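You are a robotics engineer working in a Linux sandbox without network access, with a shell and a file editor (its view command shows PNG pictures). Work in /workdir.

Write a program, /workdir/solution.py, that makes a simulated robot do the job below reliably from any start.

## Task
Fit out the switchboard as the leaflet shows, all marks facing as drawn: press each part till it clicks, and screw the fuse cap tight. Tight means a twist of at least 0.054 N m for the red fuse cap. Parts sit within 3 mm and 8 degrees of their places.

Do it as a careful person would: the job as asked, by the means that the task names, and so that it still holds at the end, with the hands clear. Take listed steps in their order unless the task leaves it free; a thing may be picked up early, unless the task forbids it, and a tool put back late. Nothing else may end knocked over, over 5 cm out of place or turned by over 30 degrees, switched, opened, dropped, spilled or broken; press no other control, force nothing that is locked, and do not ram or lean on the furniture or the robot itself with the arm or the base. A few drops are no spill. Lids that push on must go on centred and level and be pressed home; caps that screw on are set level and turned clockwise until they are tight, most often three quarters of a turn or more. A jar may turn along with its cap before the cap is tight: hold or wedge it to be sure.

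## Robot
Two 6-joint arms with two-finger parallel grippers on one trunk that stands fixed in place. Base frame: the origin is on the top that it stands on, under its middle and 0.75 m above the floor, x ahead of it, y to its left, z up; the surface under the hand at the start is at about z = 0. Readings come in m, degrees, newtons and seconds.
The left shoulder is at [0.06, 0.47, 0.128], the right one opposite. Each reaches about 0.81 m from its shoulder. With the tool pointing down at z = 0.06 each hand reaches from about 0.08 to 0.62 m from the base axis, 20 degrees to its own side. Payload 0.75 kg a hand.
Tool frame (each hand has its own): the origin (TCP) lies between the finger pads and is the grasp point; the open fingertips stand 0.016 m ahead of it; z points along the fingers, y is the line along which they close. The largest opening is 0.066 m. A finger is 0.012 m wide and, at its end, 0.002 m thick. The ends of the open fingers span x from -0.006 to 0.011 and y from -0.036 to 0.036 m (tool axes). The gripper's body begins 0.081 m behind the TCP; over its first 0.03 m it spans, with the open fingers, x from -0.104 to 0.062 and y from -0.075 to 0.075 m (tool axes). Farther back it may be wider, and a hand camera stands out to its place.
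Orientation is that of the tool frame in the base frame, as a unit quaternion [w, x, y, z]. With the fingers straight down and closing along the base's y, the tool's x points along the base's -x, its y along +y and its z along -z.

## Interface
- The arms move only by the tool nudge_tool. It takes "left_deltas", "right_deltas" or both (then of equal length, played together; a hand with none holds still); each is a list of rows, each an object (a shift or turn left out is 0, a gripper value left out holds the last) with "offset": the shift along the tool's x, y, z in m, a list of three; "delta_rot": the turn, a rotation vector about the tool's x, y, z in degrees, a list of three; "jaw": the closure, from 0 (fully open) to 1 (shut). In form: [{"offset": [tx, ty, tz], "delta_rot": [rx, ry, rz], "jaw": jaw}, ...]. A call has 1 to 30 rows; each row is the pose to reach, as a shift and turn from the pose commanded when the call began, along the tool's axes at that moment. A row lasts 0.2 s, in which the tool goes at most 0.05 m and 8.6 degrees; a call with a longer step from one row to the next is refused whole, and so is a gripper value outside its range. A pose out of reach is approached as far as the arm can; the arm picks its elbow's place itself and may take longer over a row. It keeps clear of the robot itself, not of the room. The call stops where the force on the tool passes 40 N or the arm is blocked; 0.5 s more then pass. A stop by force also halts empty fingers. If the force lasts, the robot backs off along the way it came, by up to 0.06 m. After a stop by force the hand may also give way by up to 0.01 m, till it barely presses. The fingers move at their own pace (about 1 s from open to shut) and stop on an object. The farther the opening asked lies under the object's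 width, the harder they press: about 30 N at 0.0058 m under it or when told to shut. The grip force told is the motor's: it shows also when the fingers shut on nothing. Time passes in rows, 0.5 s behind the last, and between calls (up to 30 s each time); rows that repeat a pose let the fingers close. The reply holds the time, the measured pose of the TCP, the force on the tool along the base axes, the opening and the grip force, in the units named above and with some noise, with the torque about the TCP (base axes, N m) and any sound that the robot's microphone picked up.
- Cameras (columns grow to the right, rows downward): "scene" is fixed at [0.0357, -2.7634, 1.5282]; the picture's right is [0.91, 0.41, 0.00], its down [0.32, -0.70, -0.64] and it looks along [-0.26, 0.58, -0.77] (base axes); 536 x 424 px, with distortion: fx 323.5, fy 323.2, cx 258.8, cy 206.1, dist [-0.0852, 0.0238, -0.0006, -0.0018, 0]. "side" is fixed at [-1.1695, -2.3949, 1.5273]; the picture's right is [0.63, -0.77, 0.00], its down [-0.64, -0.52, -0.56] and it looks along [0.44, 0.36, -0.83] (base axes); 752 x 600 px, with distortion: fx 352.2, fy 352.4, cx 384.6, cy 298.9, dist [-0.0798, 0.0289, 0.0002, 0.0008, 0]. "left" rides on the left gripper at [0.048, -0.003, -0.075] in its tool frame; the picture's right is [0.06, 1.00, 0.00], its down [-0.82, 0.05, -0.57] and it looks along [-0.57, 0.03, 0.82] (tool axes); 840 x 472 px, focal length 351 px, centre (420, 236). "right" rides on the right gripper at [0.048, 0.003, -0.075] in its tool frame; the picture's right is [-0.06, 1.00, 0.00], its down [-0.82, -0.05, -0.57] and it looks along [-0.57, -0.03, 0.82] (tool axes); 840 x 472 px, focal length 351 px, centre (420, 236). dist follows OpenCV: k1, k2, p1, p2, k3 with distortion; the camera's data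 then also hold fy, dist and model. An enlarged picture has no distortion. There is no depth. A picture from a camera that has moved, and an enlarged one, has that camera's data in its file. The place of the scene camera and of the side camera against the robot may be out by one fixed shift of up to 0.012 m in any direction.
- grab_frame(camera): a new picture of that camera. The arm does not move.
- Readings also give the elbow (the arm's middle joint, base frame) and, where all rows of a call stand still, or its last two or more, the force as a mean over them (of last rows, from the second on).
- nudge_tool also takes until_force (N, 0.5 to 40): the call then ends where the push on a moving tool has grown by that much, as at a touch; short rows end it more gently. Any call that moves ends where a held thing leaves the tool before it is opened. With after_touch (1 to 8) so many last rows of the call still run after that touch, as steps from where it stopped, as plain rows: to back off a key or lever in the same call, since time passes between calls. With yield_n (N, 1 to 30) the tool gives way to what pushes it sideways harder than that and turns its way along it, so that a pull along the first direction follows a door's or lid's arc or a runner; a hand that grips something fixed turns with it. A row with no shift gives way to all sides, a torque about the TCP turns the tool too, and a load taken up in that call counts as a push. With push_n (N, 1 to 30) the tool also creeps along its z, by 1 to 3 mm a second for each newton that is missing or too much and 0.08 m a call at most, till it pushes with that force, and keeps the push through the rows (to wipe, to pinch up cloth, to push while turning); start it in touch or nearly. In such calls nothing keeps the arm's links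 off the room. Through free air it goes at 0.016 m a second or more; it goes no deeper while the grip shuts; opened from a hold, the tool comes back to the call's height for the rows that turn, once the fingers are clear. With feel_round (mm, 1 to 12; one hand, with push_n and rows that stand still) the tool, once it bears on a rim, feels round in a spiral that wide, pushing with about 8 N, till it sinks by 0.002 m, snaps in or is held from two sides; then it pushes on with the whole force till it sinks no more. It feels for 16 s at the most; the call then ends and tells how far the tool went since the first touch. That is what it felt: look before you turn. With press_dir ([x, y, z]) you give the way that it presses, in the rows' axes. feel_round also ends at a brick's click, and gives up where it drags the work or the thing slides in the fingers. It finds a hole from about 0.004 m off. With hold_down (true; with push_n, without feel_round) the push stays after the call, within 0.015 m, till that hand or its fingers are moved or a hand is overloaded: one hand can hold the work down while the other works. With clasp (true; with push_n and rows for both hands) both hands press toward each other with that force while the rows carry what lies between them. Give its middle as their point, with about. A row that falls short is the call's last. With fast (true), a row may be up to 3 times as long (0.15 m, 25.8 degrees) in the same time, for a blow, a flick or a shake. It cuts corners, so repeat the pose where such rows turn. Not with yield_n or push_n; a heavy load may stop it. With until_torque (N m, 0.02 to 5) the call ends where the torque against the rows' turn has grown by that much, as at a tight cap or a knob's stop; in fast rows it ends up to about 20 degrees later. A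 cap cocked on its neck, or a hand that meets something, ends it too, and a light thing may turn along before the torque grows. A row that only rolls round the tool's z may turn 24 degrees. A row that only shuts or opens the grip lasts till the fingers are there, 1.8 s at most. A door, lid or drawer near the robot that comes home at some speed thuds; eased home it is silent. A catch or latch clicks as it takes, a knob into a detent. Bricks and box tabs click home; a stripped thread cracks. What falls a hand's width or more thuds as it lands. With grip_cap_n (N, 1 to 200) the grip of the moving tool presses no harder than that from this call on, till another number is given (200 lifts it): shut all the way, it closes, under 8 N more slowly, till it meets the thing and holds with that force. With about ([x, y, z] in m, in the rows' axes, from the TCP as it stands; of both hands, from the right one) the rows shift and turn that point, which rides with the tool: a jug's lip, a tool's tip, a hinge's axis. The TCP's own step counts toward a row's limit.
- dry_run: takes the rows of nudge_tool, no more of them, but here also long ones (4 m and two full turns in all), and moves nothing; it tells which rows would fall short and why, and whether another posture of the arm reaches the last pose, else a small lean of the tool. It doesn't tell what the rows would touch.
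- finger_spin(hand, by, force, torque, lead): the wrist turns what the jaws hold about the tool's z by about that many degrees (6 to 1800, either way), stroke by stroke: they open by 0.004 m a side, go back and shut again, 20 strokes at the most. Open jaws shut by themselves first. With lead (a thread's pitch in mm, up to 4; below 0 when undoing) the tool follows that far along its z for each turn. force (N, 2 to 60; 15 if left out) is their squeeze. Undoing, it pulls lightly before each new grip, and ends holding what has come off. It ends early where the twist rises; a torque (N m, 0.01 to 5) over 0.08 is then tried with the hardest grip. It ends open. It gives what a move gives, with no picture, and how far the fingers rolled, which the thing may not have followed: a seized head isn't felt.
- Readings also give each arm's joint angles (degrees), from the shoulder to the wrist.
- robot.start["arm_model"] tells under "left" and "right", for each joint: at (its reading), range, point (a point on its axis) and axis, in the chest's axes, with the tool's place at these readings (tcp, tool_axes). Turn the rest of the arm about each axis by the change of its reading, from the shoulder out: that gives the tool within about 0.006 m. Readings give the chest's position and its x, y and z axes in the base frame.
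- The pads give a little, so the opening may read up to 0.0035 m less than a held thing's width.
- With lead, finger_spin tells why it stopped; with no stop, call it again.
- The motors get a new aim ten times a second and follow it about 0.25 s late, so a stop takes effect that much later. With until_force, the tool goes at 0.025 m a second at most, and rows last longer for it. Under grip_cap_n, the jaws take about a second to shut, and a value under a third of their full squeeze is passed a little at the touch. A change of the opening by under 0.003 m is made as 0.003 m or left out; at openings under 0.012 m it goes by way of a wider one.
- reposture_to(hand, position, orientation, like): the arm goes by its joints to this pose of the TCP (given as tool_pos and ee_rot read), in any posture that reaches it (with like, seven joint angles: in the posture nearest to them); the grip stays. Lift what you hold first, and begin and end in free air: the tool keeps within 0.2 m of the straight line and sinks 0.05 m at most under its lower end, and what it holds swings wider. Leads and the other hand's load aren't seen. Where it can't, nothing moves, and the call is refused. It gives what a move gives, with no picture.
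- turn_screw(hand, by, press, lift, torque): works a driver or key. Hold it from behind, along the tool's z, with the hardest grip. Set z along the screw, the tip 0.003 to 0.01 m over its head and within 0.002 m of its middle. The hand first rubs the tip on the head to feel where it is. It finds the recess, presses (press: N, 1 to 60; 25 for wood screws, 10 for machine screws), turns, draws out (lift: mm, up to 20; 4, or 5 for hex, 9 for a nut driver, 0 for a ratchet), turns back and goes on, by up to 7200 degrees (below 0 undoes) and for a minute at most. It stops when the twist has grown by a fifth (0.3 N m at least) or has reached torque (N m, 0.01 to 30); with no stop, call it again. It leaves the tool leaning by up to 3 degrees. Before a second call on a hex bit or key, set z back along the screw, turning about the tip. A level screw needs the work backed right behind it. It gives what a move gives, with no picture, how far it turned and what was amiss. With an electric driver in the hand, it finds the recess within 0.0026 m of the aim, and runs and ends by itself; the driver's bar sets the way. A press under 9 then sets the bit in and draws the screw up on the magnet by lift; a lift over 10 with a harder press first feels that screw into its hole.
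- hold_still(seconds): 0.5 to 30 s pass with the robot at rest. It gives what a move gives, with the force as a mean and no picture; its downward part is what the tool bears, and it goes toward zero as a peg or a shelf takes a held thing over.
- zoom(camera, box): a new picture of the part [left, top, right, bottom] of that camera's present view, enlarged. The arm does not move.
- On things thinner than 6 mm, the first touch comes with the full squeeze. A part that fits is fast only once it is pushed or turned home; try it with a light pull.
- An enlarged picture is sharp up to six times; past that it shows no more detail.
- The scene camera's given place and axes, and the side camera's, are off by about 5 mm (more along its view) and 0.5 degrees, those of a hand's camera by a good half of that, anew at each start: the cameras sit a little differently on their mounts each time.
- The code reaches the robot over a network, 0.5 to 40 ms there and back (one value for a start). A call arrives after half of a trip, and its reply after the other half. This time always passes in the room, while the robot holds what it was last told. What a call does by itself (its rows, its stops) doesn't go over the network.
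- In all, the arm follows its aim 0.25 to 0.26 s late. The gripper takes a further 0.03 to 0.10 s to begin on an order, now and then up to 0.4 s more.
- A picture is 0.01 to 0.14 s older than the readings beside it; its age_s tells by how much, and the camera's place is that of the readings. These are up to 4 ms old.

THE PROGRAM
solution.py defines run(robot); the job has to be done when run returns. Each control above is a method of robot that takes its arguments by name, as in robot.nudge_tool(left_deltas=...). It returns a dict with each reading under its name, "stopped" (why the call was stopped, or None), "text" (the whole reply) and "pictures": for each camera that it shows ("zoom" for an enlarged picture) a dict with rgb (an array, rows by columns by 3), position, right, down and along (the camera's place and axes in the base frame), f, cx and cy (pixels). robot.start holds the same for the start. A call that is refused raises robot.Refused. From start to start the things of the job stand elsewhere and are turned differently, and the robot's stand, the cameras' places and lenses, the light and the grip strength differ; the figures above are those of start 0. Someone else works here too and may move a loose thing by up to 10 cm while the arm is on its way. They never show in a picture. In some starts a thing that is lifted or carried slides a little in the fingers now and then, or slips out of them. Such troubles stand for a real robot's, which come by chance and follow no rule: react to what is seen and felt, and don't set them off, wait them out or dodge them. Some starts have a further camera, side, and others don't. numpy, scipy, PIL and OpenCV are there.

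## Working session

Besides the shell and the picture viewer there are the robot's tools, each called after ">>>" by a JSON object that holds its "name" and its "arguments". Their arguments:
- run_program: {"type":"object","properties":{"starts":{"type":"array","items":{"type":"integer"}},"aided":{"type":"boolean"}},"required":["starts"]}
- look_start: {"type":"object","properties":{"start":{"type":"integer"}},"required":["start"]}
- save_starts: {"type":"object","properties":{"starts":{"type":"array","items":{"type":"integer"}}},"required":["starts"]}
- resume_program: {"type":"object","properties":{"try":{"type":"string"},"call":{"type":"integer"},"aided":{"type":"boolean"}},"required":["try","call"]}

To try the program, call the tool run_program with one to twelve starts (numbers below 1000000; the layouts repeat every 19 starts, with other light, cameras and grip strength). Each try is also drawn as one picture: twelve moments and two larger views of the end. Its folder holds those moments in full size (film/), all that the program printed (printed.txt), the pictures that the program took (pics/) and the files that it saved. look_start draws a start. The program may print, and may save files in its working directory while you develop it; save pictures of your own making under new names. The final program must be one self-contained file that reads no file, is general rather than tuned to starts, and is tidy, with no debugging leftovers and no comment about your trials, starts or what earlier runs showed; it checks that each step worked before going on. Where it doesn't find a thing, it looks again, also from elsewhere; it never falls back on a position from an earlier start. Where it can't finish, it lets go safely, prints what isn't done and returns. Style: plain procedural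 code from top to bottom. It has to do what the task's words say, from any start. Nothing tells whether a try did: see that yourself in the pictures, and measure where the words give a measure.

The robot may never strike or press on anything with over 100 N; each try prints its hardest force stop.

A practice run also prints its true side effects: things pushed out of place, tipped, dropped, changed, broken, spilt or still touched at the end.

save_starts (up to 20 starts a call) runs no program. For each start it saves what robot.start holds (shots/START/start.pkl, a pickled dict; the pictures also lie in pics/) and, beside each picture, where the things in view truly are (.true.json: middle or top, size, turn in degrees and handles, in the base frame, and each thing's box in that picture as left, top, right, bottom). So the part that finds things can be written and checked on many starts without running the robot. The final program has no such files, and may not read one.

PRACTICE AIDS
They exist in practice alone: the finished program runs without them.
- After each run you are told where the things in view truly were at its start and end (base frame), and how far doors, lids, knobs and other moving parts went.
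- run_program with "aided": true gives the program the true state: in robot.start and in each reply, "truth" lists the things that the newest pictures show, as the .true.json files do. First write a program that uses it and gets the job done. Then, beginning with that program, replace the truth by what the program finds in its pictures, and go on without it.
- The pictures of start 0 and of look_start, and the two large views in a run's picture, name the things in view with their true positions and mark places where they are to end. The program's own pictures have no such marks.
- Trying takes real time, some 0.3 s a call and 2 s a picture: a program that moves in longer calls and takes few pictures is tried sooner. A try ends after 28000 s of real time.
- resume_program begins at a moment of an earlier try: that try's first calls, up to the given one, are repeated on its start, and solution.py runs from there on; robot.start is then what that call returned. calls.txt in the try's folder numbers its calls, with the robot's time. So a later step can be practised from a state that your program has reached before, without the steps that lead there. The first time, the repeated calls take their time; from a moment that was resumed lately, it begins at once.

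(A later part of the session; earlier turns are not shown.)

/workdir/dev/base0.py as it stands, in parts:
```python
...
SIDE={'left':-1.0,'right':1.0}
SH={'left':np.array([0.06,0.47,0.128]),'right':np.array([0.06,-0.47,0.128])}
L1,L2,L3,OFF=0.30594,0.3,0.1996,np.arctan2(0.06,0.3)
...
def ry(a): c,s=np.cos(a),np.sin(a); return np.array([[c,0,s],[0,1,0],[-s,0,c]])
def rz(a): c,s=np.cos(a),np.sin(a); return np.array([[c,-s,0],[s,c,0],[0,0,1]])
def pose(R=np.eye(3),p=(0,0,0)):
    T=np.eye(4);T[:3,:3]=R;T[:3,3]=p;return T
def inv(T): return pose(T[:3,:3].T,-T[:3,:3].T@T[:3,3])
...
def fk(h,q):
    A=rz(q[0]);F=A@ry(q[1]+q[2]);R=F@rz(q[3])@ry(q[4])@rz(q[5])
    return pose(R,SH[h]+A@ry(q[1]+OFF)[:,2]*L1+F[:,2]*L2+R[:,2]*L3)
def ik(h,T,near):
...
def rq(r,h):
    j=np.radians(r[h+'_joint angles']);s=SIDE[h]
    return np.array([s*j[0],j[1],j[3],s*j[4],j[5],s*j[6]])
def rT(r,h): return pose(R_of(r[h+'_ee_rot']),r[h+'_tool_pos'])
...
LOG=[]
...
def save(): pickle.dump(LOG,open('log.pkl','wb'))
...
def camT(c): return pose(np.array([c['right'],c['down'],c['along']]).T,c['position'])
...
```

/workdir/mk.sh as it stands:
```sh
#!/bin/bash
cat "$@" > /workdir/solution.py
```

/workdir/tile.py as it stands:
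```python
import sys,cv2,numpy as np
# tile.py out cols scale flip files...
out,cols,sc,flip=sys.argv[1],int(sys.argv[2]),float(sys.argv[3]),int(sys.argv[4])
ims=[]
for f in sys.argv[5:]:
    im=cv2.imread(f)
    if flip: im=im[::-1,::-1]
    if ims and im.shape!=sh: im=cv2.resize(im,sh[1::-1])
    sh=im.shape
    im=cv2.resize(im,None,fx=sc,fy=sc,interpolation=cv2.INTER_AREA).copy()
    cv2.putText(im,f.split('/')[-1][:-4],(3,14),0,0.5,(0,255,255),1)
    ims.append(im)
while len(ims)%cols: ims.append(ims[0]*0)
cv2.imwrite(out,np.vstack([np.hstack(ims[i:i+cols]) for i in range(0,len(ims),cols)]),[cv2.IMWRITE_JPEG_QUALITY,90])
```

View /workdir/v/b.jpg

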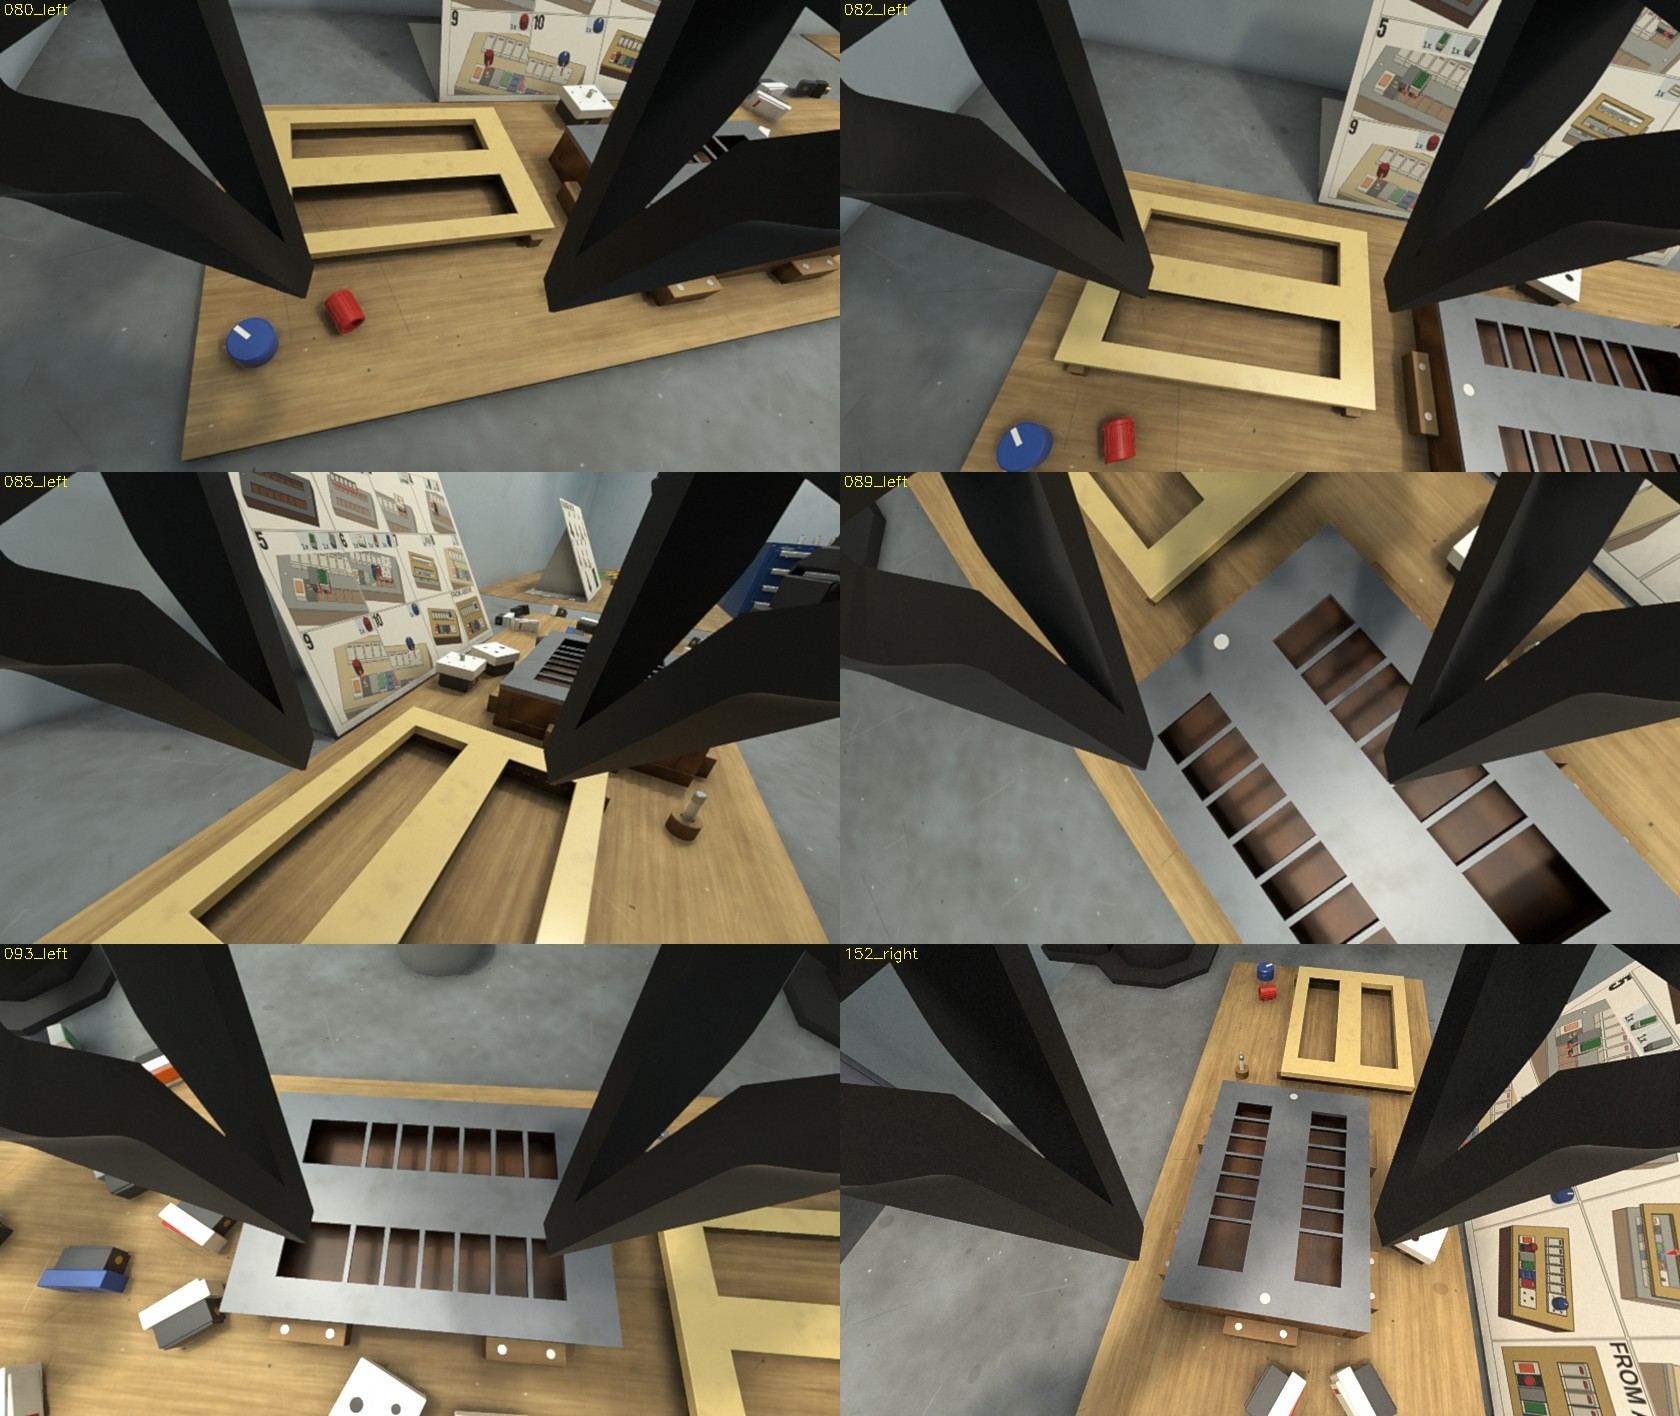

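```bash
cd /workdir
cat > dev/off.py <<'E'
exec(open('/workdir/dev/base0.py').read())
def load(run):
    L=pickle.load(open(f'/workdir/runs/{run}/log.pkl','rb')); out=[]; last=None
    for i,(name,kw,r,pics,cmd) in enumerate(L):
        if 'left_tool_pos' in r: last=r
        for c,p in pics.items():
            p=dict(p); p['rgb']=cv2.imdecode(p['rgb'],1)[:,:,::-1].copy(); p['hand']=kw.get('camera'); p['zoom']=c=='zoom'; p['r']=last; p['i']=i; p['cmd']=cmd; p['reply']=r
            out.append(p)
    return L,out
E
python3 - <<'E'
exec(open('/workdir/dev/off.py').read())
L,P=load('004_start0')
print(P[0]['reply'])
for p in P[::5]:
    h=p['hand'];T=rT(p['r'],h);M=inv(T)@camT(p);E=inv(p['cmd'][h])@T
    print(h,p['zoom'],M[:3,3],Rot.from_matrix(M[:3,:3]).as_rotvec(degrees=True).round(2),'| cmd err',(T[:3,3]-p['cmd'][h][:3,3]),np.degrees(rq(p['r'],h)-ik(h,p['cmd'][h],rq(p['r'],h))).round(2))
E
```

```text
{'stopped': None, 'text': 'taken', 'taken': ''}
right False [ 0.0477  0.003  -0.0751] [-27.02 -28.54  90.22] | cmd err [-0.0007  0.0053  0.0063] [ 0.7  -0.21 -0.96  0.    0.67  0.7 ]
right True [ 0.0475  0.0028 -0.0752] [-26.94 -28.42  90.2 ] | cmd err [ 0.0014 -0.0022  0.0009] [-0.43 -0.1  -0.03  0.1  -0.08 -0.43]
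right False [ 0.0477  0.0027 -0.0748] [-26.97 -28.52  90.26] | cmd err [ 0.0022 -0.004   0.0004] [-0.45 -0.21  0.26 -0.3  -0.05 -0.25]
right True [ 0.0477  0.0029 -0.0751] [-26.91 -28.5   90.17] | cmd err [ 0.002  -0.0006 -0.0021] [-0.4   0.61 -0.38  0.3  -0.13 -0.5 ]
right False [ 0.0474  0.003  -0.0749] [-26.93 -28.6   90.24] | cmd err [-0.001   0.0012 -0.0007] [-0.08  0.05  0.03  0.6   0.01  0.22]
right True [ 0.0477  0.0029 -0.075 ] [-27.   -28.61  90.18] | cmd err [ 0.0035  0.0029 -0.0027] [ 0.16  1.12 -0.13 -0.1  -1.39  0.06]
right False [ 0.0474  0.0032 -0.0752] [-26.88 -28.51  90.3 ] | cmd err [ 0.0009 -0.0021 -0.    ] [-0.22 -0.07 -0.03 -0.2   0.1  -0.42]
left True [ 0.0469 -0.0036 -0.0756] [-28.06 -26.48  83.69] | cmd err [-0.0001  0.0039 -0.0001] [ 0.43 -0.14  0.12 -0.38  0.51  0.8 ]
left False [ 0.0468 -0.0025 -0.0753] [-28.14 -26.38  83.63] | cmd err [-0.0019  0.0017  0.0022] [-0.17 -0.57  0.3   0.2   0.18 -0.37]
left False [ 0.0488 -0.0033 -0.0755] [-28.04 -26.53  83.7 ] | cmd err [0.0017 0.0011 0.0007] [ 0.19 -0.03 -0.17  0.12  0.04  0.53]
left False [ 0.0467 -0.0035 -0.0754] [-28.15 -26.48  83.67] | cmd err [-0.0006 -0.0016 -0.0028] [-0.24  0.57 -0.2  -0.01  0.1   0.01]
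left False [ 0.0484 -0.0034 -0.0757] [-28.18 -26.43  83.66] | cmd err [0.0002 0.0023 0.0006] [ 0.18 -0.37  0.48  0.14 -0.11  0.36]
left False [ 0.0487 -0.0035 -0.0757] [-28.11 -26.48  83.63] | cmd err [0.0024 0.0017 0.0032] [ 0.14  0.38 -1.3   0.48  0.91  0.58]
left False [ 0.0481 -0.0036 -0.0763] [-28.14 -26.53  83.64] | cmd err [ 0.0003  0.0015 -0.0068] [-0.08  0.53  0.55  0.18 -0.23  0.32]
right False [ 0.0476  0.0027 -0.0749] [-26.82 -28.56  90.21] | cmd err [ 0.0006 -0.0016  0.0002] [-0.01  0.03 -0.03 -0.33  0.21  0.36]
right False [ 0.0475  0.0025 -0.0751] [-26.94 -28.6   90.27] | cmd err [-0.0013  0.003  -0.0008] [ 0.57  0.66 -0.77 -0.49  0.62  0.54]
right False [ 0.0477  0.0027 -0.075 ] [-26.77 -28.56  90.25] | cmd err [-0.      0.0006 -0.0023] [ 0.19  0.77 -0.91 -0.38  0.96 -0.09]
right False [ 0.0475  0.0026 -0.0752] [-26.78 -28.46  90.25] | cmd err [ 0.0023  0.0023 -0.0082] [ 0.04  1.61 -0.91 -0.51  0.38  0.54]
right False [ 0.0473  0.003  -0.0749] [-26.76 -28.58  90.22] | cmd err [-0.0018 -0.0011 -0.0005] [ 0.18 -0.34  0.71 -0.27 -0.3   0.01]
```

```bash
cd /workdir; cat > dev/vis0.py <<'E'
def apply(T,P): return P@T[:3,:3].T+T[:3,3]
def unit(v): return v/(np.linalg.norm(v,axis=-1,keepdims=True)+1e-12)
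def prism(outline,z0,z1,paint,fillet=0.0,T=np.eye(4),smooth=False):
    return dict(outline=np.array(outline,float),z=(z0,z1),paint=paint,fillet=fillet,T=T,smooth=smooth)
def box(sx,sy,z0,z1,paint,at=(0,0),**kw):
    return prism(np.array([[-1,-1],[1,-1],[1,1],[-1,1]])*[sx/2,sy/2]+at,z0,z1,paint,**kw)
def disc(d,z0,z1,paint,at=(0,0),**kw):
    a=np.arange(24)*np.pi/12
    return prism(np.c_[np.cos(a),np.sin(a)]*d/2+at,z0,z1,paint,smooth=True,**kw)
def build(solids,step=0.0015):
    rows=[];hulls=[];up=np.array([0,0,1.])
    for k,s in enumerate(solids):
        V=np.c_[s['outline'],np.zeros(len(s['outline']))];z0,z1=s['z'];T=s['T'];R=T[:3,:3]
        N=unit(np.cross(np.roll(V,-1,0)-V,up))
        planes=np.vstack([np.c_[N,(N*V).sum(1)],[0,0,1,z1],[0,0,-1,-z0]]);n=planes[:,:3]@R.T
        hulls.append(np.c_[n,planes[:,3]+n@T[:3,3]])
        for i in range(len(V)):
            a,b=V[i],V[(i+1)%len(V)]
            lines=[(a+z1*up,b+z1*up,N[i],up,0)]
            if z1-z0>0.0006: lines+=[(a+z0*up,b+z0*up,N[i],-up,0),(a+z0*up,a+z1*up,N[i-1],N[i],s['smooth'])]
            for j,(p,q,n1,n2,sm) in enumerate(lines):
                m=max(1,int(round(np.linalg.norm(q-p)/step)))
                for t in (np.arange(m)+0.5)/m:
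                    rows.append(np.r_[apply(T,p+(q-p)*t),R@unit(q-p),R@n1,R@n2,sm,0 if sm else s['fillet'],k,i*3+j])
    A=np.array(rows)
    return dict(P=A[:,:3],D=A[:,3:6],N1=A[:,6:9],N2=A[:,9:12],smooth=A[:,12]>0,fillet=A[:,13],solid=A[:,14].astype(int),line=A[:,15].astype(int),hulls=hulls,solids=solids)
def hidden(P,eye,hulls,shrink=0.0002):
    out=np.zeros(len(P),bool)
    for H in hulls:
        a=P@H[:,:3].T-H[:,3]+shrink;b=(eye-P)@H[:,:3].T+1e-12;t=-a/b
        out|=np.maximum(np.where(b<0,t,-9).max(1),0)<np.minimum(np.where(b>0,t,9).min(1),1)
    return out
def visible_edges(m,eye):
    V=unit(eye-m['P']);a,b=(V*m['N1']).sum(1),(V*m['N2']).sum(1)
    rim=a*b<0
    i=np.flatnonzero(np.where(m['smooth'],rim,np.maximum(a,b)>0.02))
    i=i[~hidden(m['P'][i],eye,m['hulls'])]
    mid=m['N1'][i]+m['N2'][i];side=unit(np.cross(m['D'][i],V[i]));side*=np.sign((side*mid).sum(1))[:,None]
    P=m['P'][i]+m['fillet'][i,None]*(np.where(rim[i,None],side,unit(mid))-mid)
    return i,P,rim[i]
def project(v,X):
    return X[...,:2]/np.maximum(X[...,2:],1e-3)*v['f']+v['c']
def sample(img,uv):
    uv=uv.astype(np.float32);sh=uv.shape[:-1];uv=uv.reshape(sh[0],-1,2)
    return cv2.remap(img,uv,None,cv2.INTER_LINEAR,borderMode=cv2.BORDER_REPLICATE).reshape(sh+img.shape[2:])
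def mkview(p,T=None):
    img=np.log(cv2.GaussianBlur(p['rgb'].astype(np.float32),(0,0),0.8)+25)
    return dict(img=img,rgb=p['rgb'],f=p['f'],c=np.array([p['cx'],p['cy']])-0.5,T=camT(p) if T is None else T,free=np.ones(img.shape[:2],np.uint8))
def find_edges(v,m,T,reach):
    C=inv(v['T'])@T
    i,P,rim=visible_edges(m,inv(C)[:3,3])
    X=apply(C,P);uv=project(v,X);tan=unit(project(v,X+1e-4*m['D'][i]@C[:3,:3].T)-uv)
    ok=(X[:,2]>0.02)&(uv>3).all(1)&(uv<[836,468]).all(1)
    ok[ok]=v['free'][uv[ok,1].astype(int),uv[ok,0].astype(int)]>0
    if ok.sum()<3: return None
    i,P,uv,tan,rim=i[ok],P[ok],uv[ok],tan[ok],rim[ok];nrm=np.c_[-tan[:,1],tan[:,0]]
    s=np.arange(-int(reach)-2,int(reach)+3)
    grid=uv[:,None,None]+s[None,:,None,None]*nrm[:,None,None]+np.array([-2,0,2])[None,None,:,None]*tan[:,None,None]
    prof=sample(v['img'],grid).mean(2)
    g=np.sqrt(((prof[:,2:]-prof[:,:-2])**2).mean(2))
    l,c,r=g[:,:-2],g[:,1:-1],g[:,2:]
    peak=np.where((c>=l)&(c>r),c,0);best=np.argsort(-peak,1)[:,:4];take=lambda a:np.take_along_axis(a,best,1)
    off=take(s[2:-2]+0.5*(l-r)/np.minimum(l-2*c+r,-1e-6))
    return dict(i=i,P=P,uv=uv,nrm=nrm,off=off,g=take(peak),rim=rim,w=take(peak)**2/(take(peak)**2+0.06**2))
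def step_pose(T,d): return pose(Rot.from_rotvec(d[3:]).as_matrix()@T[:3,:3],T[:3,3]+d[:3])
def pose_diff(T,T0): return np.r_[T[:3,3]-T0[:3,3],Rot.from_matrix(T[:3,:3]@T0[:3,:3].T).as_rotvec()]
def match(v,e,T,sig):
    W=apply(T,e['P']);X=apply(inv(v['T']),W);now=((project(v,X)-e['uv'])*e['nrm']).sum(1)
    res=e['off']-now[:,None];w=e['w']/(1+(res/sig)**2)**2;k=w.argmax(1);n=np.arange(len(k))
    g=np.c_[e['nrm'],-(e['nrm']*X[:,:2]).sum(1)/X[:,2]]*v['f']/X[:,2:]@v['T'][:3,:3].T
    return res[n,k],w[n,k],np.c_[g,np.cross(W-T[:3,3],g)]
def fit(views,m,T,reach=(8,4,2.5),prior=None,sd=(0.02,0.3)):
    T0=T if prior is None else prior;Lp=np.diag(np.repeat(1/np.array(sd)**2,3))
    for rc in reach:
        E=[(v,find_edges(v,m,T,rc*1.5)) for v in views];E=[(v,e) for v,e in E if e]
        if not E: return T,0,Lp
        for sig in (rc,rc*0.7,rc*0.5,rc*0.5):
            res,w,J=map(np.concatenate,zip(*[match(v,e,T,sig) for v,e in E]))
            H=(J.T*w)@J/sig**2
            T=step_pose(T,np.linalg.solve(H+Lp,(J.T*w)@res/sig**2-Lp@pose_diff(T,T0)))
    return T,w.mean(),H
def draw(v,m,T,img=None,col=(0,255,0)):
    if img is None: img=v['rgb'][:,:,::-1].copy()
    e=find_edges(v,m,T,3)
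    if e:
        res,w,J=match(v,e,T,1.5)
        for (x,y),ww in zip(e['uv'],w): cv2.circle(img,(int(x*16),int(y*16)),14,col if ww>0.3 else (0,0,255),-1,cv2.LINE_AA,4)
    return img
def orient_maps(img,free,blur,spread):
    g=cv2.GaussianBlur(img,(0,0),blur);gx,gy=cv2.Sobel(g,cv2.CV_32F,1,0)/4,cv2.Sobel(g,cv2.CV_32F,0,1)/4
    a,b,c=(gx*gx).mean(2),(gx*gy).mean(2),(gy*gy).mean(2);e=a+c
    s=e/(e+0.06**2)*free;th=0.5*np.arctan2(2*b,a-c)
    M=[s*np.maximum(np.cos(2*(th-k*np.pi/12)),0)**3 for k in range(12)]
    return np.array([cv2.GaussianBlur(x.astype(np.float32),(0,0),spread) for x in M])
def scan(v,m,poses,reach,scale=0.5):
    img=cv2.resize(v['img'],None,fx=scale,fy=scale,interpolation=cv2.INTER_AREA);free=cv2.resize(v['free'],None,fx=scale,fy=scale,interpolation=cv2.INTER_NEAREST)
    M=orient_maps(img,free,0.5,0.8);M=np.where(free>0,M-M.mean(0),0);r=int(reach*scale)
    M=np.pad(M,((0,0),(2*r,2*r),(2*r,2*r)));Wn=np.lib.stride_tricks.sliding_window_view(M,(2*r+1,2*r+1),(1,2));out=[]
    for T in poses:
        C=inv(v['T'])@T;i,P,_=visible_edges(m,inv(C)[:3,3]);X=apply(C,P);uv=project(v,X);t=project(v,X+1e-4*m['D'][i]@C[:3,:3].T)-uv
        b=np.round(np.arctan2(t[:,0],-t[:,1])*12/np.pi).astype(int)%12;px=np.round((uv+0.5)*scale-0.5).astype(int)+r
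        ok=(X[:,2]>0.02)&(px>=0).all(1)&(px<Wn.shape[2:0:-1]).all(1)
        S=Wn[b[ok],px[ok,1],px[ok,0]].sum(0);y,x=np.unravel_index(S.argmax(),S.shape)
        out.append((S.max(),T,np.array([x-r,y-r])/scale))
    return sorted(out,key=lambda o:-o[0])
def turned(v,T,shift):
    C=inv(v['T'])@T;a=C[:3,3];b=a+np.r_[shift/v['f']*a[2],0]
    R=Rot.align_vectors([b],[a])[0].as_matrix()
    return v['T']@pose(R)@C
def finger_mask(p):
    g=cv2.GaussianBlur(p['rgb'].max(2),(0,0),1.5)
    return g
def case_model(pitch=0.0224,sw=0.0192,sl=0.0386,row=0.0375,wide=0.0414,x0=-0.0784,xw=0.0672,screw=0.104):
    S=[box(0.236,0.16,-0.0005,0,'steel')]
    for y in(-row,row):
        S+=[box(sw,sl,0,0.0001,'hole',at=(x0+i*pitch,y)) for i in range(6)]+[box(wide,sl,0,0.0001,'hole',at=(xw,y))]
    S+=[disc(0.008,0,0.0003,'white',at=(x,0)) for x in(-screw,screw)]
    return build(S,0.005)
E
cat > dev/t1.py <<'E'
exec(open('/workdir/dev/off.py').read());exec(open('/workdir/dev/vis0.py').read())
L,P=load('004_start0')
V=P[-48:]
for h in SIDE:
    A=np.array([p['rgb'].max(2) for p in P if p['hand']==h and not p['zoom']])
    mask=(np.percentile(A,60,axis=0)<62).astype(np.uint8);mask=cv2.morphologyEx(mask,cv2.MORPH_CLOSE,np.ones((9,9)));np.save(f'dev/mask_{h}.npy',1-cv2.dilate(mask,np.ones((11,11))))
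m=case_model();Tc=pose(rz(-np.pi/2),[0.334,0.01,0.056]);ims=[];out=[]
for p in V:
    v=mkview(p);v['free']=np.load(f'dev/mask_{p["hand"]}.npy')
    t=time.time();o=scan(v,m,[pose(rz(np.radians(a))@Tc[:3,:3],Tc[:3,3]+[0,0,dz]) for a in(-4,-2,0,2,4) for dz in(-0.01,0,0.01)],50)[0]
    T,s,H=fit([v],m,turned(v,*o[1:]),reach=(6,4,3,2))
    print(p['hand'],round(s,2),o[2],pose_diff(T,Tc)*[1e3,1e3,1e3,57.3,57.3,57.3],round(time.time()-t,2)) if len(out)%4==0 else 0
    ims.append(draw(v,m,T)[::-1,::-1]);out.append(T)
pickle.dump(out,open('dev/caseT.pkl','wb'))
cv2.imwrite('v/a.jpg',np.vstack([np.hstack(ims[0:2]),np.hstack(ims[30:32])]))
E
python3 dev/t1.py
```

```text
left 0.56 [ 6. 28.] [  5.2385  11.8905 -15.0171   5.3685  -4.2608  -5.1479] 0.1
left 0.63 [ 0. 32.] [ 10.3735  13.1877 -13.1539   5.5212  -4.233   -4.8062] 0.08
left 0.6 [14. 16.] [10.9043  1.3328  3.5071  5.0752 -5.9044 -4.7122] 0.09
left 0.54 [ 6. 34.] [13.6033 -5.8807 15.1182  4.1817 -5.968  -4.283 ] 0.09
left 0.61 [-28.  44.] [19.9364  4.5778 15.5843  4.7589 -5.8878 -1.7019] 0.08
left 0.48 [-14.  46.] [13.6929 -7.4811 19.2333  3.9211 -6.1723 -3.9626] 0.09
right 0.54 [-2. 14.] [ 4.9976  4.7181  9.7786  2.3369 -0.6022 -2.7087] 0.09
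right 0.63 [ 2. 14.] [ 2.2103  5.1838  4.9326  1.8121 -0.6188 -2.8673] 0.09
right 0.64 [ -2. -22.] [-4.4459  8.2711  3.3004  1.1709 -0.0257 -3.2818] 0.09
right 0.64 [  4. -16.] [-2.686   7.934   3.7218  1.8264 -0.4573 -2.7934] 0.09
right 0.62 [-22.  -2.] [ 1.4416 11.7063  6.5373  2.9693 -0.6726 -2.0048] 0.09
right 0.54 [-4. 14.] [ 4.275   3.2044  6.7568  1.8751 -0.8802 -2.8804] 0.09
```

View /workdir/v/a.jpg

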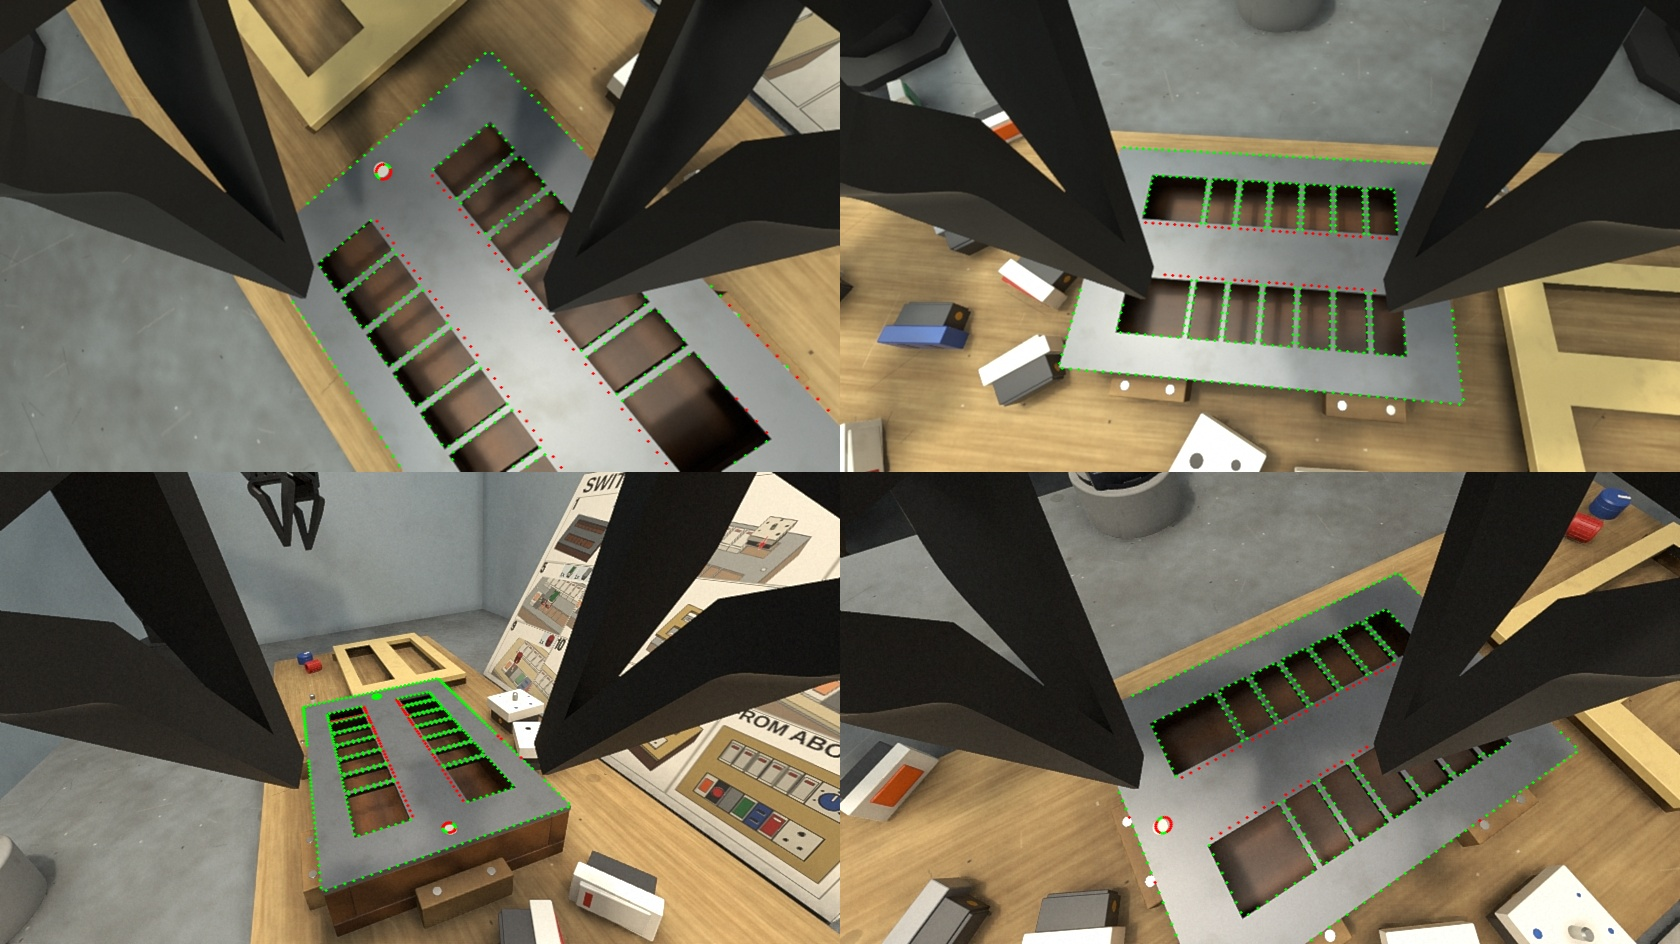

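```bash
cd /workdir; python3 - <<'E'
s=open('dev/vis0.py').read()
s=s.replace("img=np.log(cv2.GaussianBlur(p['rgb'].astype(np.float32),(0,0),0.8)+25)","img=cv2.GaussianBlur(p['rgb'].astype(np.float32),(0,0),0.7)")
s=s.replace("""    return dict(i=i,P=P,uv=uv,nrm=nrm,off=off,g=take(peak),rim=rim,w=take(peak)**2/(take(peak)**2+0.06**2))""",
"""    rel=take(peak/(prof[:,2:-2].mean(2)+25))
    return dict(i=i,P=P,uv=uv,nrm=nrm,off=off,g=rel,rim=rim,w=rel**2/(rel**2+0.06**2))""")
s=s.replace("g=cv2.GaussianBlur(img,(0,0),blur);","g=np.log(cv2.GaussianBlur(img,(0,0),blur)+25);")
open('dev/vis0.py','w').write(s)
E
cat > dev/pfit.py <<'E'
def pfit(mk,th,groups,iters=6,reach=(5,4,3,2,2,2),psd=0.003):
    # groups: list of [view,T]; mk(**th) -> model
    names=list(th)
    for it in range(iters):
        m=mk(**th);ms=[mk(**{**th,n:th[n]+1e-6}) for n in names];A=np.eye(len(names))/psd**2;b=np.zeros(len(names));sc=[]
        for g in groups:
            v=g[0];rc=reach[min(it,len(reach)-1)];g[1],s,H=fit([v],m,g[1],reach=(rc,));sc.append(s);T=g[1]
            e=find_edges(v,m,T,rc*1.5);res,w,J=match(v,e,T,rc*0.7)
            K=np.array([(((mm['P']-m['P'])[e['i']]@T[:3,:3].T)*J[:,:3]).sum(1)/1e-6 if len(mm['P'])==len(m['P']) else 0*res for mm in ms]).T
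            Hi=np.linalg.inv((J.T*w)@J+np.eye(6)*1e-3);K=K-J@Hi@(J.T*w)@K
            A+=(K.T*w)@K;b+=(K.T*w)@res
        d=np.linalg.solve(A,b);th={n:th[n]+x for n,x in zip(names,d)}
    print(round(np.mean(sc),3),{n:round(float(x)*1000,2) for n,x in th.items()},np.sqrt(np.diag(np.linalg.inv(A))).round(5)*1000)
    return th
E
cat > dev/t2.py <<'E'
exec(open('/workdir/dev/off.py').read());exec(open('/workdir/dev/vis0.py').read());exec(open('/workdir/dev/pfit.py').read())
L,P=load('004_start0')
V=P[-48:];Ts=pickle.load(open('dev/caseT.pkl','rb'));Gs=[]
for p,T in zip(V,Ts):
    v=mkview(p);v['free']=np.load(f'dev/mask_{p["hand"]}.npy');Gs.append([v,T])
th=pfit(case_model,dict(pitch=0.0224,sw=0.0192,sl=0.036,row=0.039,wide=0.0414,x0=-0.0784,xw=0.0672,screw=0.106),Gs,8)
for h,g in (('l',Gs[:24]),('r',Gs[24:])): pfit(case_model,th,g,3,reach=(2,))
pickle.dump([g[1] for g in Gs],open('dev/caseT.pkl','wb'))
Tc=pose(rz(-np.pi/2),[0.334,0.01,0.056]);D=[]
for p,(v,T) in zip(V,Gs):
    D.append((p['hand'],rq(p['r'],p['hand']),camT(p),Tc@inv(T)@v['T'],p['r'],p['cmd'][p['hand']]))
pickle.dump(D,open('dev/cal0.pkl','wb'))
# modules
def module_model(W=0.022,H=0.012,bw=0.0184,bl=0.035,bh=0.016,fw=0.0164,fl=0.033,fh=0.002):
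    return build([box(W,0.045,0,H,'face',fillet=0.0006),box(bw,bl,-bh,0,'dark',fillet=0.0004),box(fw,fl,-bh-fh,-bh,'dark',fillet=0.0004)],0.0015)
Z=[p for p in P if p['zoom']]
tr=[((0.394,-0.231,0.023),-176)]*3+[((0.352,-0.161,0.023),154)]*3+[((0.38,-0.336,0.023),68)]*2+[((0.208,-0.245,0.023),-143)]*2+[None]*4+[((0.316,-0.227,0.023),36)]*2
m=module_model();Gs=[];ims=[]
for p,t in zip(Z,tr):
    if t is None: continue
    v=mkview(p)
    C=[pose(rz(np.radians(t[1]+a+b))@ry(np.radians(84)),np.array(t[0])+[0,0,0.005]) for a in(0,180) for b in(-6,-3,0,3)]
    o=scan(v,m,C,130,0.25)[0];T,s,H=fit([v],m,turned(v,*o[1:]),reach=(16,10,6,4));Gs.append([v,T])
th=pfit(module_model,dict(W=0.022,H=0.012,bw=0.0184,bl=0.035,bh=0.016,fw=0.0164,fl=0.033,fh=0.002),Gs,8,reach=(10,8,6,4,3,3))
m=module_model(**th)
ims=[cv2.resize(draw(v,m,T)[:,100:740],None,fx=0.65,fy=0.65,interpolation=cv2.INTER_AREA) for v,T in Gs]
cv2.imwrite('v/a.jpg',np.vstack([np.hstack(ims[i:i+4]) for i in(0,4,8)]))
E
python3 dev/t2.py
```

```text
0.857 {'pitch': 22.57, 'sw': 19.37, 'sl': 36.49, 'row': 38.92, 'wide': 41.93, 'x0': -78.99, 'xw': 67.68, 'screw': 105.9} [0.01 0.02 0.02 0.01 0.04 0.03 0.03 0.03]
0.81 {'pitch': 22.57, 'sw': 19.37, 'sl': 36.42, 'row': 38.91, 'wide': 41.8, 'x0': -79.02, 'xw': 67.6, 'screw': 105.89} [0.01 0.02 0.03 0.02 0.06 0.04 0.05 0.04]
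0.908 {'pitch': 22.58, 'sw': 19.36, 'sl': 36.56, 'row': 38.93, 'wide': 42.02, 'x0': -78.97, 'xw': 67.72, 'screw': 105.91} [0.01 0.03 0.03 0.01 0.05 0.04 0.04 0.04]
0.683 {'W': 21.19, 'H': 12.11, 'bw': 18.98, 'bl': 35.7, 'bh': 15.94, 'fw': 16.23, 'fl': 32.88, 'fh': 1.93} [0.08 0.01 0.07 0.02 0.01 0.08 0.03 0.01]
```

View /workdir/v/a.jpg

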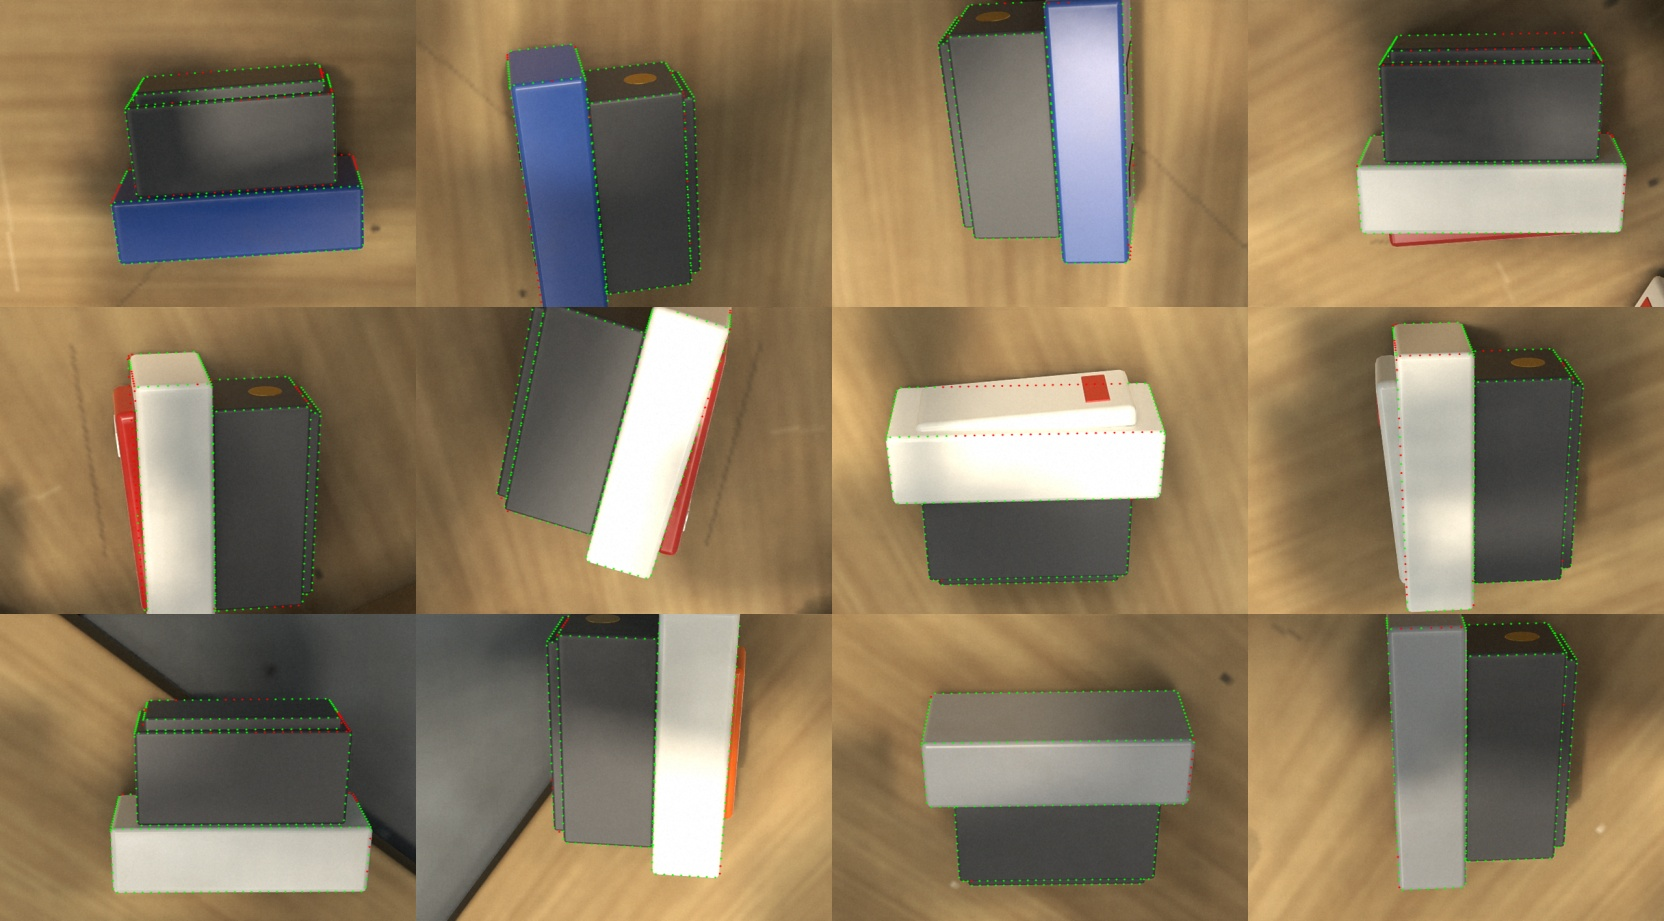

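```bash
cd /workdir; cat > dev/t3.py <<'E'
exec(open('/workdir/dev/off.py').read());exec(open('/workdir/dev/vis0.py').read())
from scipy.optimize import least_squares
D=pickle.load(open('dev/cal0.pkl','rb'))
def frames(h,q):
    A=rz(q[0]);U=A@ry(q[1]+OFF);F=A@ry(q[1]+q[2]);W=F@rz(q[3]);Hn=W@ry(q[4]);R=Hn@rz(q[5])
    e=SH[h]+U[:,2]*L1;w=e+F[:,2]*L2
    return np.array([SH[h],SH[h],e,w,w,w]),np.array([A[:,2],A[:,1],A[:,1],F[:,2],W[:,1],R[:,2]]),R
def grav(h,q):
    P,Ax,R=frames(h,q);g=np.array([0,0,-9.81])
    ms=[(1,0.79,P[1]+(P[2]-P[1])*0.68),(2,0.74,P[2]+(P[3]-P[2])*0.62),(5,0.75,P[3]+R@[-0.01,0,0.075])]
    return np.array([sum(Ax[j]@np.cross(c-P[j],m*g) for l,m,c in ms if l>=j) for j in range(6)])
for h in SIDE:
    d=[x for x in D if x[0]==h]
    # reported camera vs joints
    Ms=[inv(fk(h,x[1]))@x[2] for x in d];M=pose(Rot.from_matrix([m[:3,:3] for m in Ms]).mean().as_matrix(),np.mean([m[:3,3] for m in Ms],0))
    A=np.vstack([np.c_[fk(h,x[1])[:3,:3],np.eye(3)] for x in d]);b=np.concatenate([x[2][:3,3]-fk(h,x[1])[:3,3] for x in d]);s=np.linalg.lstsq(A,b,rcond=None)[0];print(h,'rep cam',s,(A@s-b).std())
    A=np.vstack([np.c_[rT(x[4],h)[:3,:3],np.eye(3)] for x in d]);b=np.concatenate([x[2][:3,3]-rT(x[4],h)[:3,3] for x in d]);s=np.linalg.lstsq(A,b,rcond=None)[0];print(h,'rep cam vs tool',s,(A@s-b).std())
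    print('fk-tool',np.mean([fk(h,x[1])[:3,3]-rT(x[4],h)[:3,3] for x in d],0),np.std([fk(h,x[1])[:3,3]-rT(x[4],h)[:3,3] for x in d],0))
    Q=[ik(h,x[2]@inv(M),x[1]) for x in d]
    for name,use in (('offs+mount',[0,1]),('+base',[0,1,2]),('offs+mount+grav',[0,1,3]),('all',[0,1,2,3]),('all+sign',[0,1,2,3,4])):
        def res(p):
            p=p.reshape(5,6)*np.isin(np.arange(5),use)[:,None];out=[]
            for x,q in zip(d,Q):
                t=grav(h,q)
                T=step_pose(fk(h,q+p[0]+p[3]*t+p[4]*np.tanh(t/0.03))@step_pose(np.eye(4),p[1])@M,p[2]*[1,1,1,0,0,0]);e=pose_diff(x[3],T)
                out.append(e*[1e3,1e3,1e3,200,200,200])
            return np.r_[np.ravel(out),p.ravel()*5]
        o=least_squares(res,np.zeros(30),loss='soft_l1');e=o.fun[:-30].reshape(-1,6)/[1,1,1,3.49,3.49,3.49];p=o.x.reshape(5,6)
        print(name,e.std(0).round(2));print('    off',np.degrees(p[0]).round(2),'mount',(p[1]*[1e3,1e3,1e3,57.3,57.3,57.3]).round(1),'base',(p[2,:3]*1e3).round(1),'grav',np.degrees(p[3]).round(2),'sign',np.degrees(p[4]).round(2))
E
python3 dev/t3.py
```

```text
left rep cam [ 0.0475 -0.0029 -0.0751 -0.0005 -0.0007  0.0008] 0.0002596045028783969
left rep cam vs tool [ 0.0476 -0.0029 -0.0754 -0.0004 -0.001   0.0003] 0.00014792420356184302
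fk-tool [ 0.0001 -0.0003 -0.0002] [0.0004 0.0002 0.0003]
offs+mount [2.93 9.69 3.34 1.7  1.07 0.38]
    off [ 2.19 -2.    2.36 -7.34 -2.23 -0.86] mount [-0.1  2.8  3.7  0.   0.  -0.9] base [74.9  7.9  7.1] grav [ 6.96  0.7  28.77  6.96 47.39 -5.41] sign [-0.28  0.43 -0.02 -0.39  0.01  0.99]
+base [2.58 9.2  3.27 1.7  1.03 0.24]
    off [ 2.42 -0.42 -0.36 -7.34 -1.24 -0.8 ] mount [-0.   1.9  1.9 -0.   0.1 -0.8] base [-5.3  5.8 -2.7] grav [ 2.67 -0.26  8.18  1.19 10.16 -0.7 ] sign [-0.02 -0.13 -0.02  0.01  0.01 -0.03]
offs+mount+grav [2.93 9.59 3.23 1.7  1.04 0.32]
    off [ 2.17 -3.11  3.97 -7.21 -2.04 -0.88] mount [-0.5  2.5  4.5  0.1  0.  -0.9] base [ 12.5 -68.8   8.3] grav [-0.    0.14 -0.48  1.4   0.65 -3.2 ] sign [  2.86   0.25 -13.71  11.29 -10.05  -2.05]
all [2.58 9.2  3.25 1.7  1.03 0.24]
    off [ 2.42 -0.28 -0.69 -7.34 -1.21 -0.79] mount [-0.   1.9  1.9 -0.   0.1 -0.8] base [-5.4  5.9 -2.7] grav [-0.   -0.01  0.07  0.01 -0.34  3.76] sign [-0.76 -3.35  1.69  4.19 -7.64 -0.45]
all+sign [2.59 9.19 3.25 1.69 1.02 0.24]
    off [ 2.41 -0.14 -0.38 -7.34 -1.2  -0.8 ] mount [-0.   1.9  1.8 -0.   0.1 -0.8] base [-5.3  6.  -2.8] grav [ 0.   -0.01  0.09  0.08 -1.06  0.19] sign [-0.   -0.14 -0.38 -0.01  0.1   0.15]
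right rep cam [ 0.0477  0.0029 -0.0752 -0.     -0.0002 -0.0001] 0.00023444244222196002
right rep cam vs tool [ 0.0476  0.0029 -0.0753  0.0001  0.0001 -0.0003] 0.0001629844155719137
fk-tool [ 0.0001  0.0003 -0.0001] [0.0002 0.0002 0.0003]
offs+mount [0.47 0.69 0.55 0.15 0.15 0.06]
    off [-0.65  0.47 -0.82  0.28  2.13 -1.79] mount [-1.2 -0.4  2.3 -0.2  0.1 -1.8] base [-242.7   26.5    4.1] grav [-5.42 -2.18 -0.93 -8.01 -0.94 -0.38] sign [-11.38   2.16  -0.36  -4.41   1.52  -0.12]
+base [0.25 0.19 0.16 0.05 0.03 0.03]
    off [ 0.11 -0.05 -0.12  0.22  2.03 -1.41] mount [-1.1  0.2  2.4 -0.1  0.1 -1.4] base [ 7.2 -1.  -0.4] grav [ 0.32  2.26 -1.45 -3.77  0.17 -0.41] sign [-8.37  0.72 -0.28 -5.58  1.54  2.66]
offs+mount+grav [0.39 0.68 0.25 0.19 0.08 0.07]
    off [-0.66  0.81 -2.04  0.3   2.11 -1.8 ] mount [-1.1 -0.4  2.2 -0.1  0.1 -1.8] base [-18.7  -8.8   0.6] grav [ 0.   -0.04  0.32 -0.78  0.55  1.8 ] sign [-6.06 -1.58 -0.45  3.67  1.86  0.19]
all [0.25 0.2  0.16 0.05 0.02 0.03]
    off [ 0.11 -0.06 -0.41  0.22  2.02 -1.41] mount [-1.1  0.2  2.6 -0.1  0.1 -1.4] base [ 7.1 -1.  -0.2] grav [ 0.    0.    0.08  0.13  0.15 -0.72] sign [ 20.58   2.56  -1.74 -11.1   -4.28  -6.99]
all+sign [0.25 0.2  0.16 0.05 0.02 0.03]
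    off [ 0.11 -0.03 -0.2   0.22  2.01 -1.41] mount [-1.1  0.2  2.6 -0.1  0.1 -1.4] base [ 7.1 -1.1 -0.2] grav [-0.    0.    0.08  0.13  0.12 -0.06] sign [ 0.   -0.03 -0.2   0.    0.01 -0.03]
```

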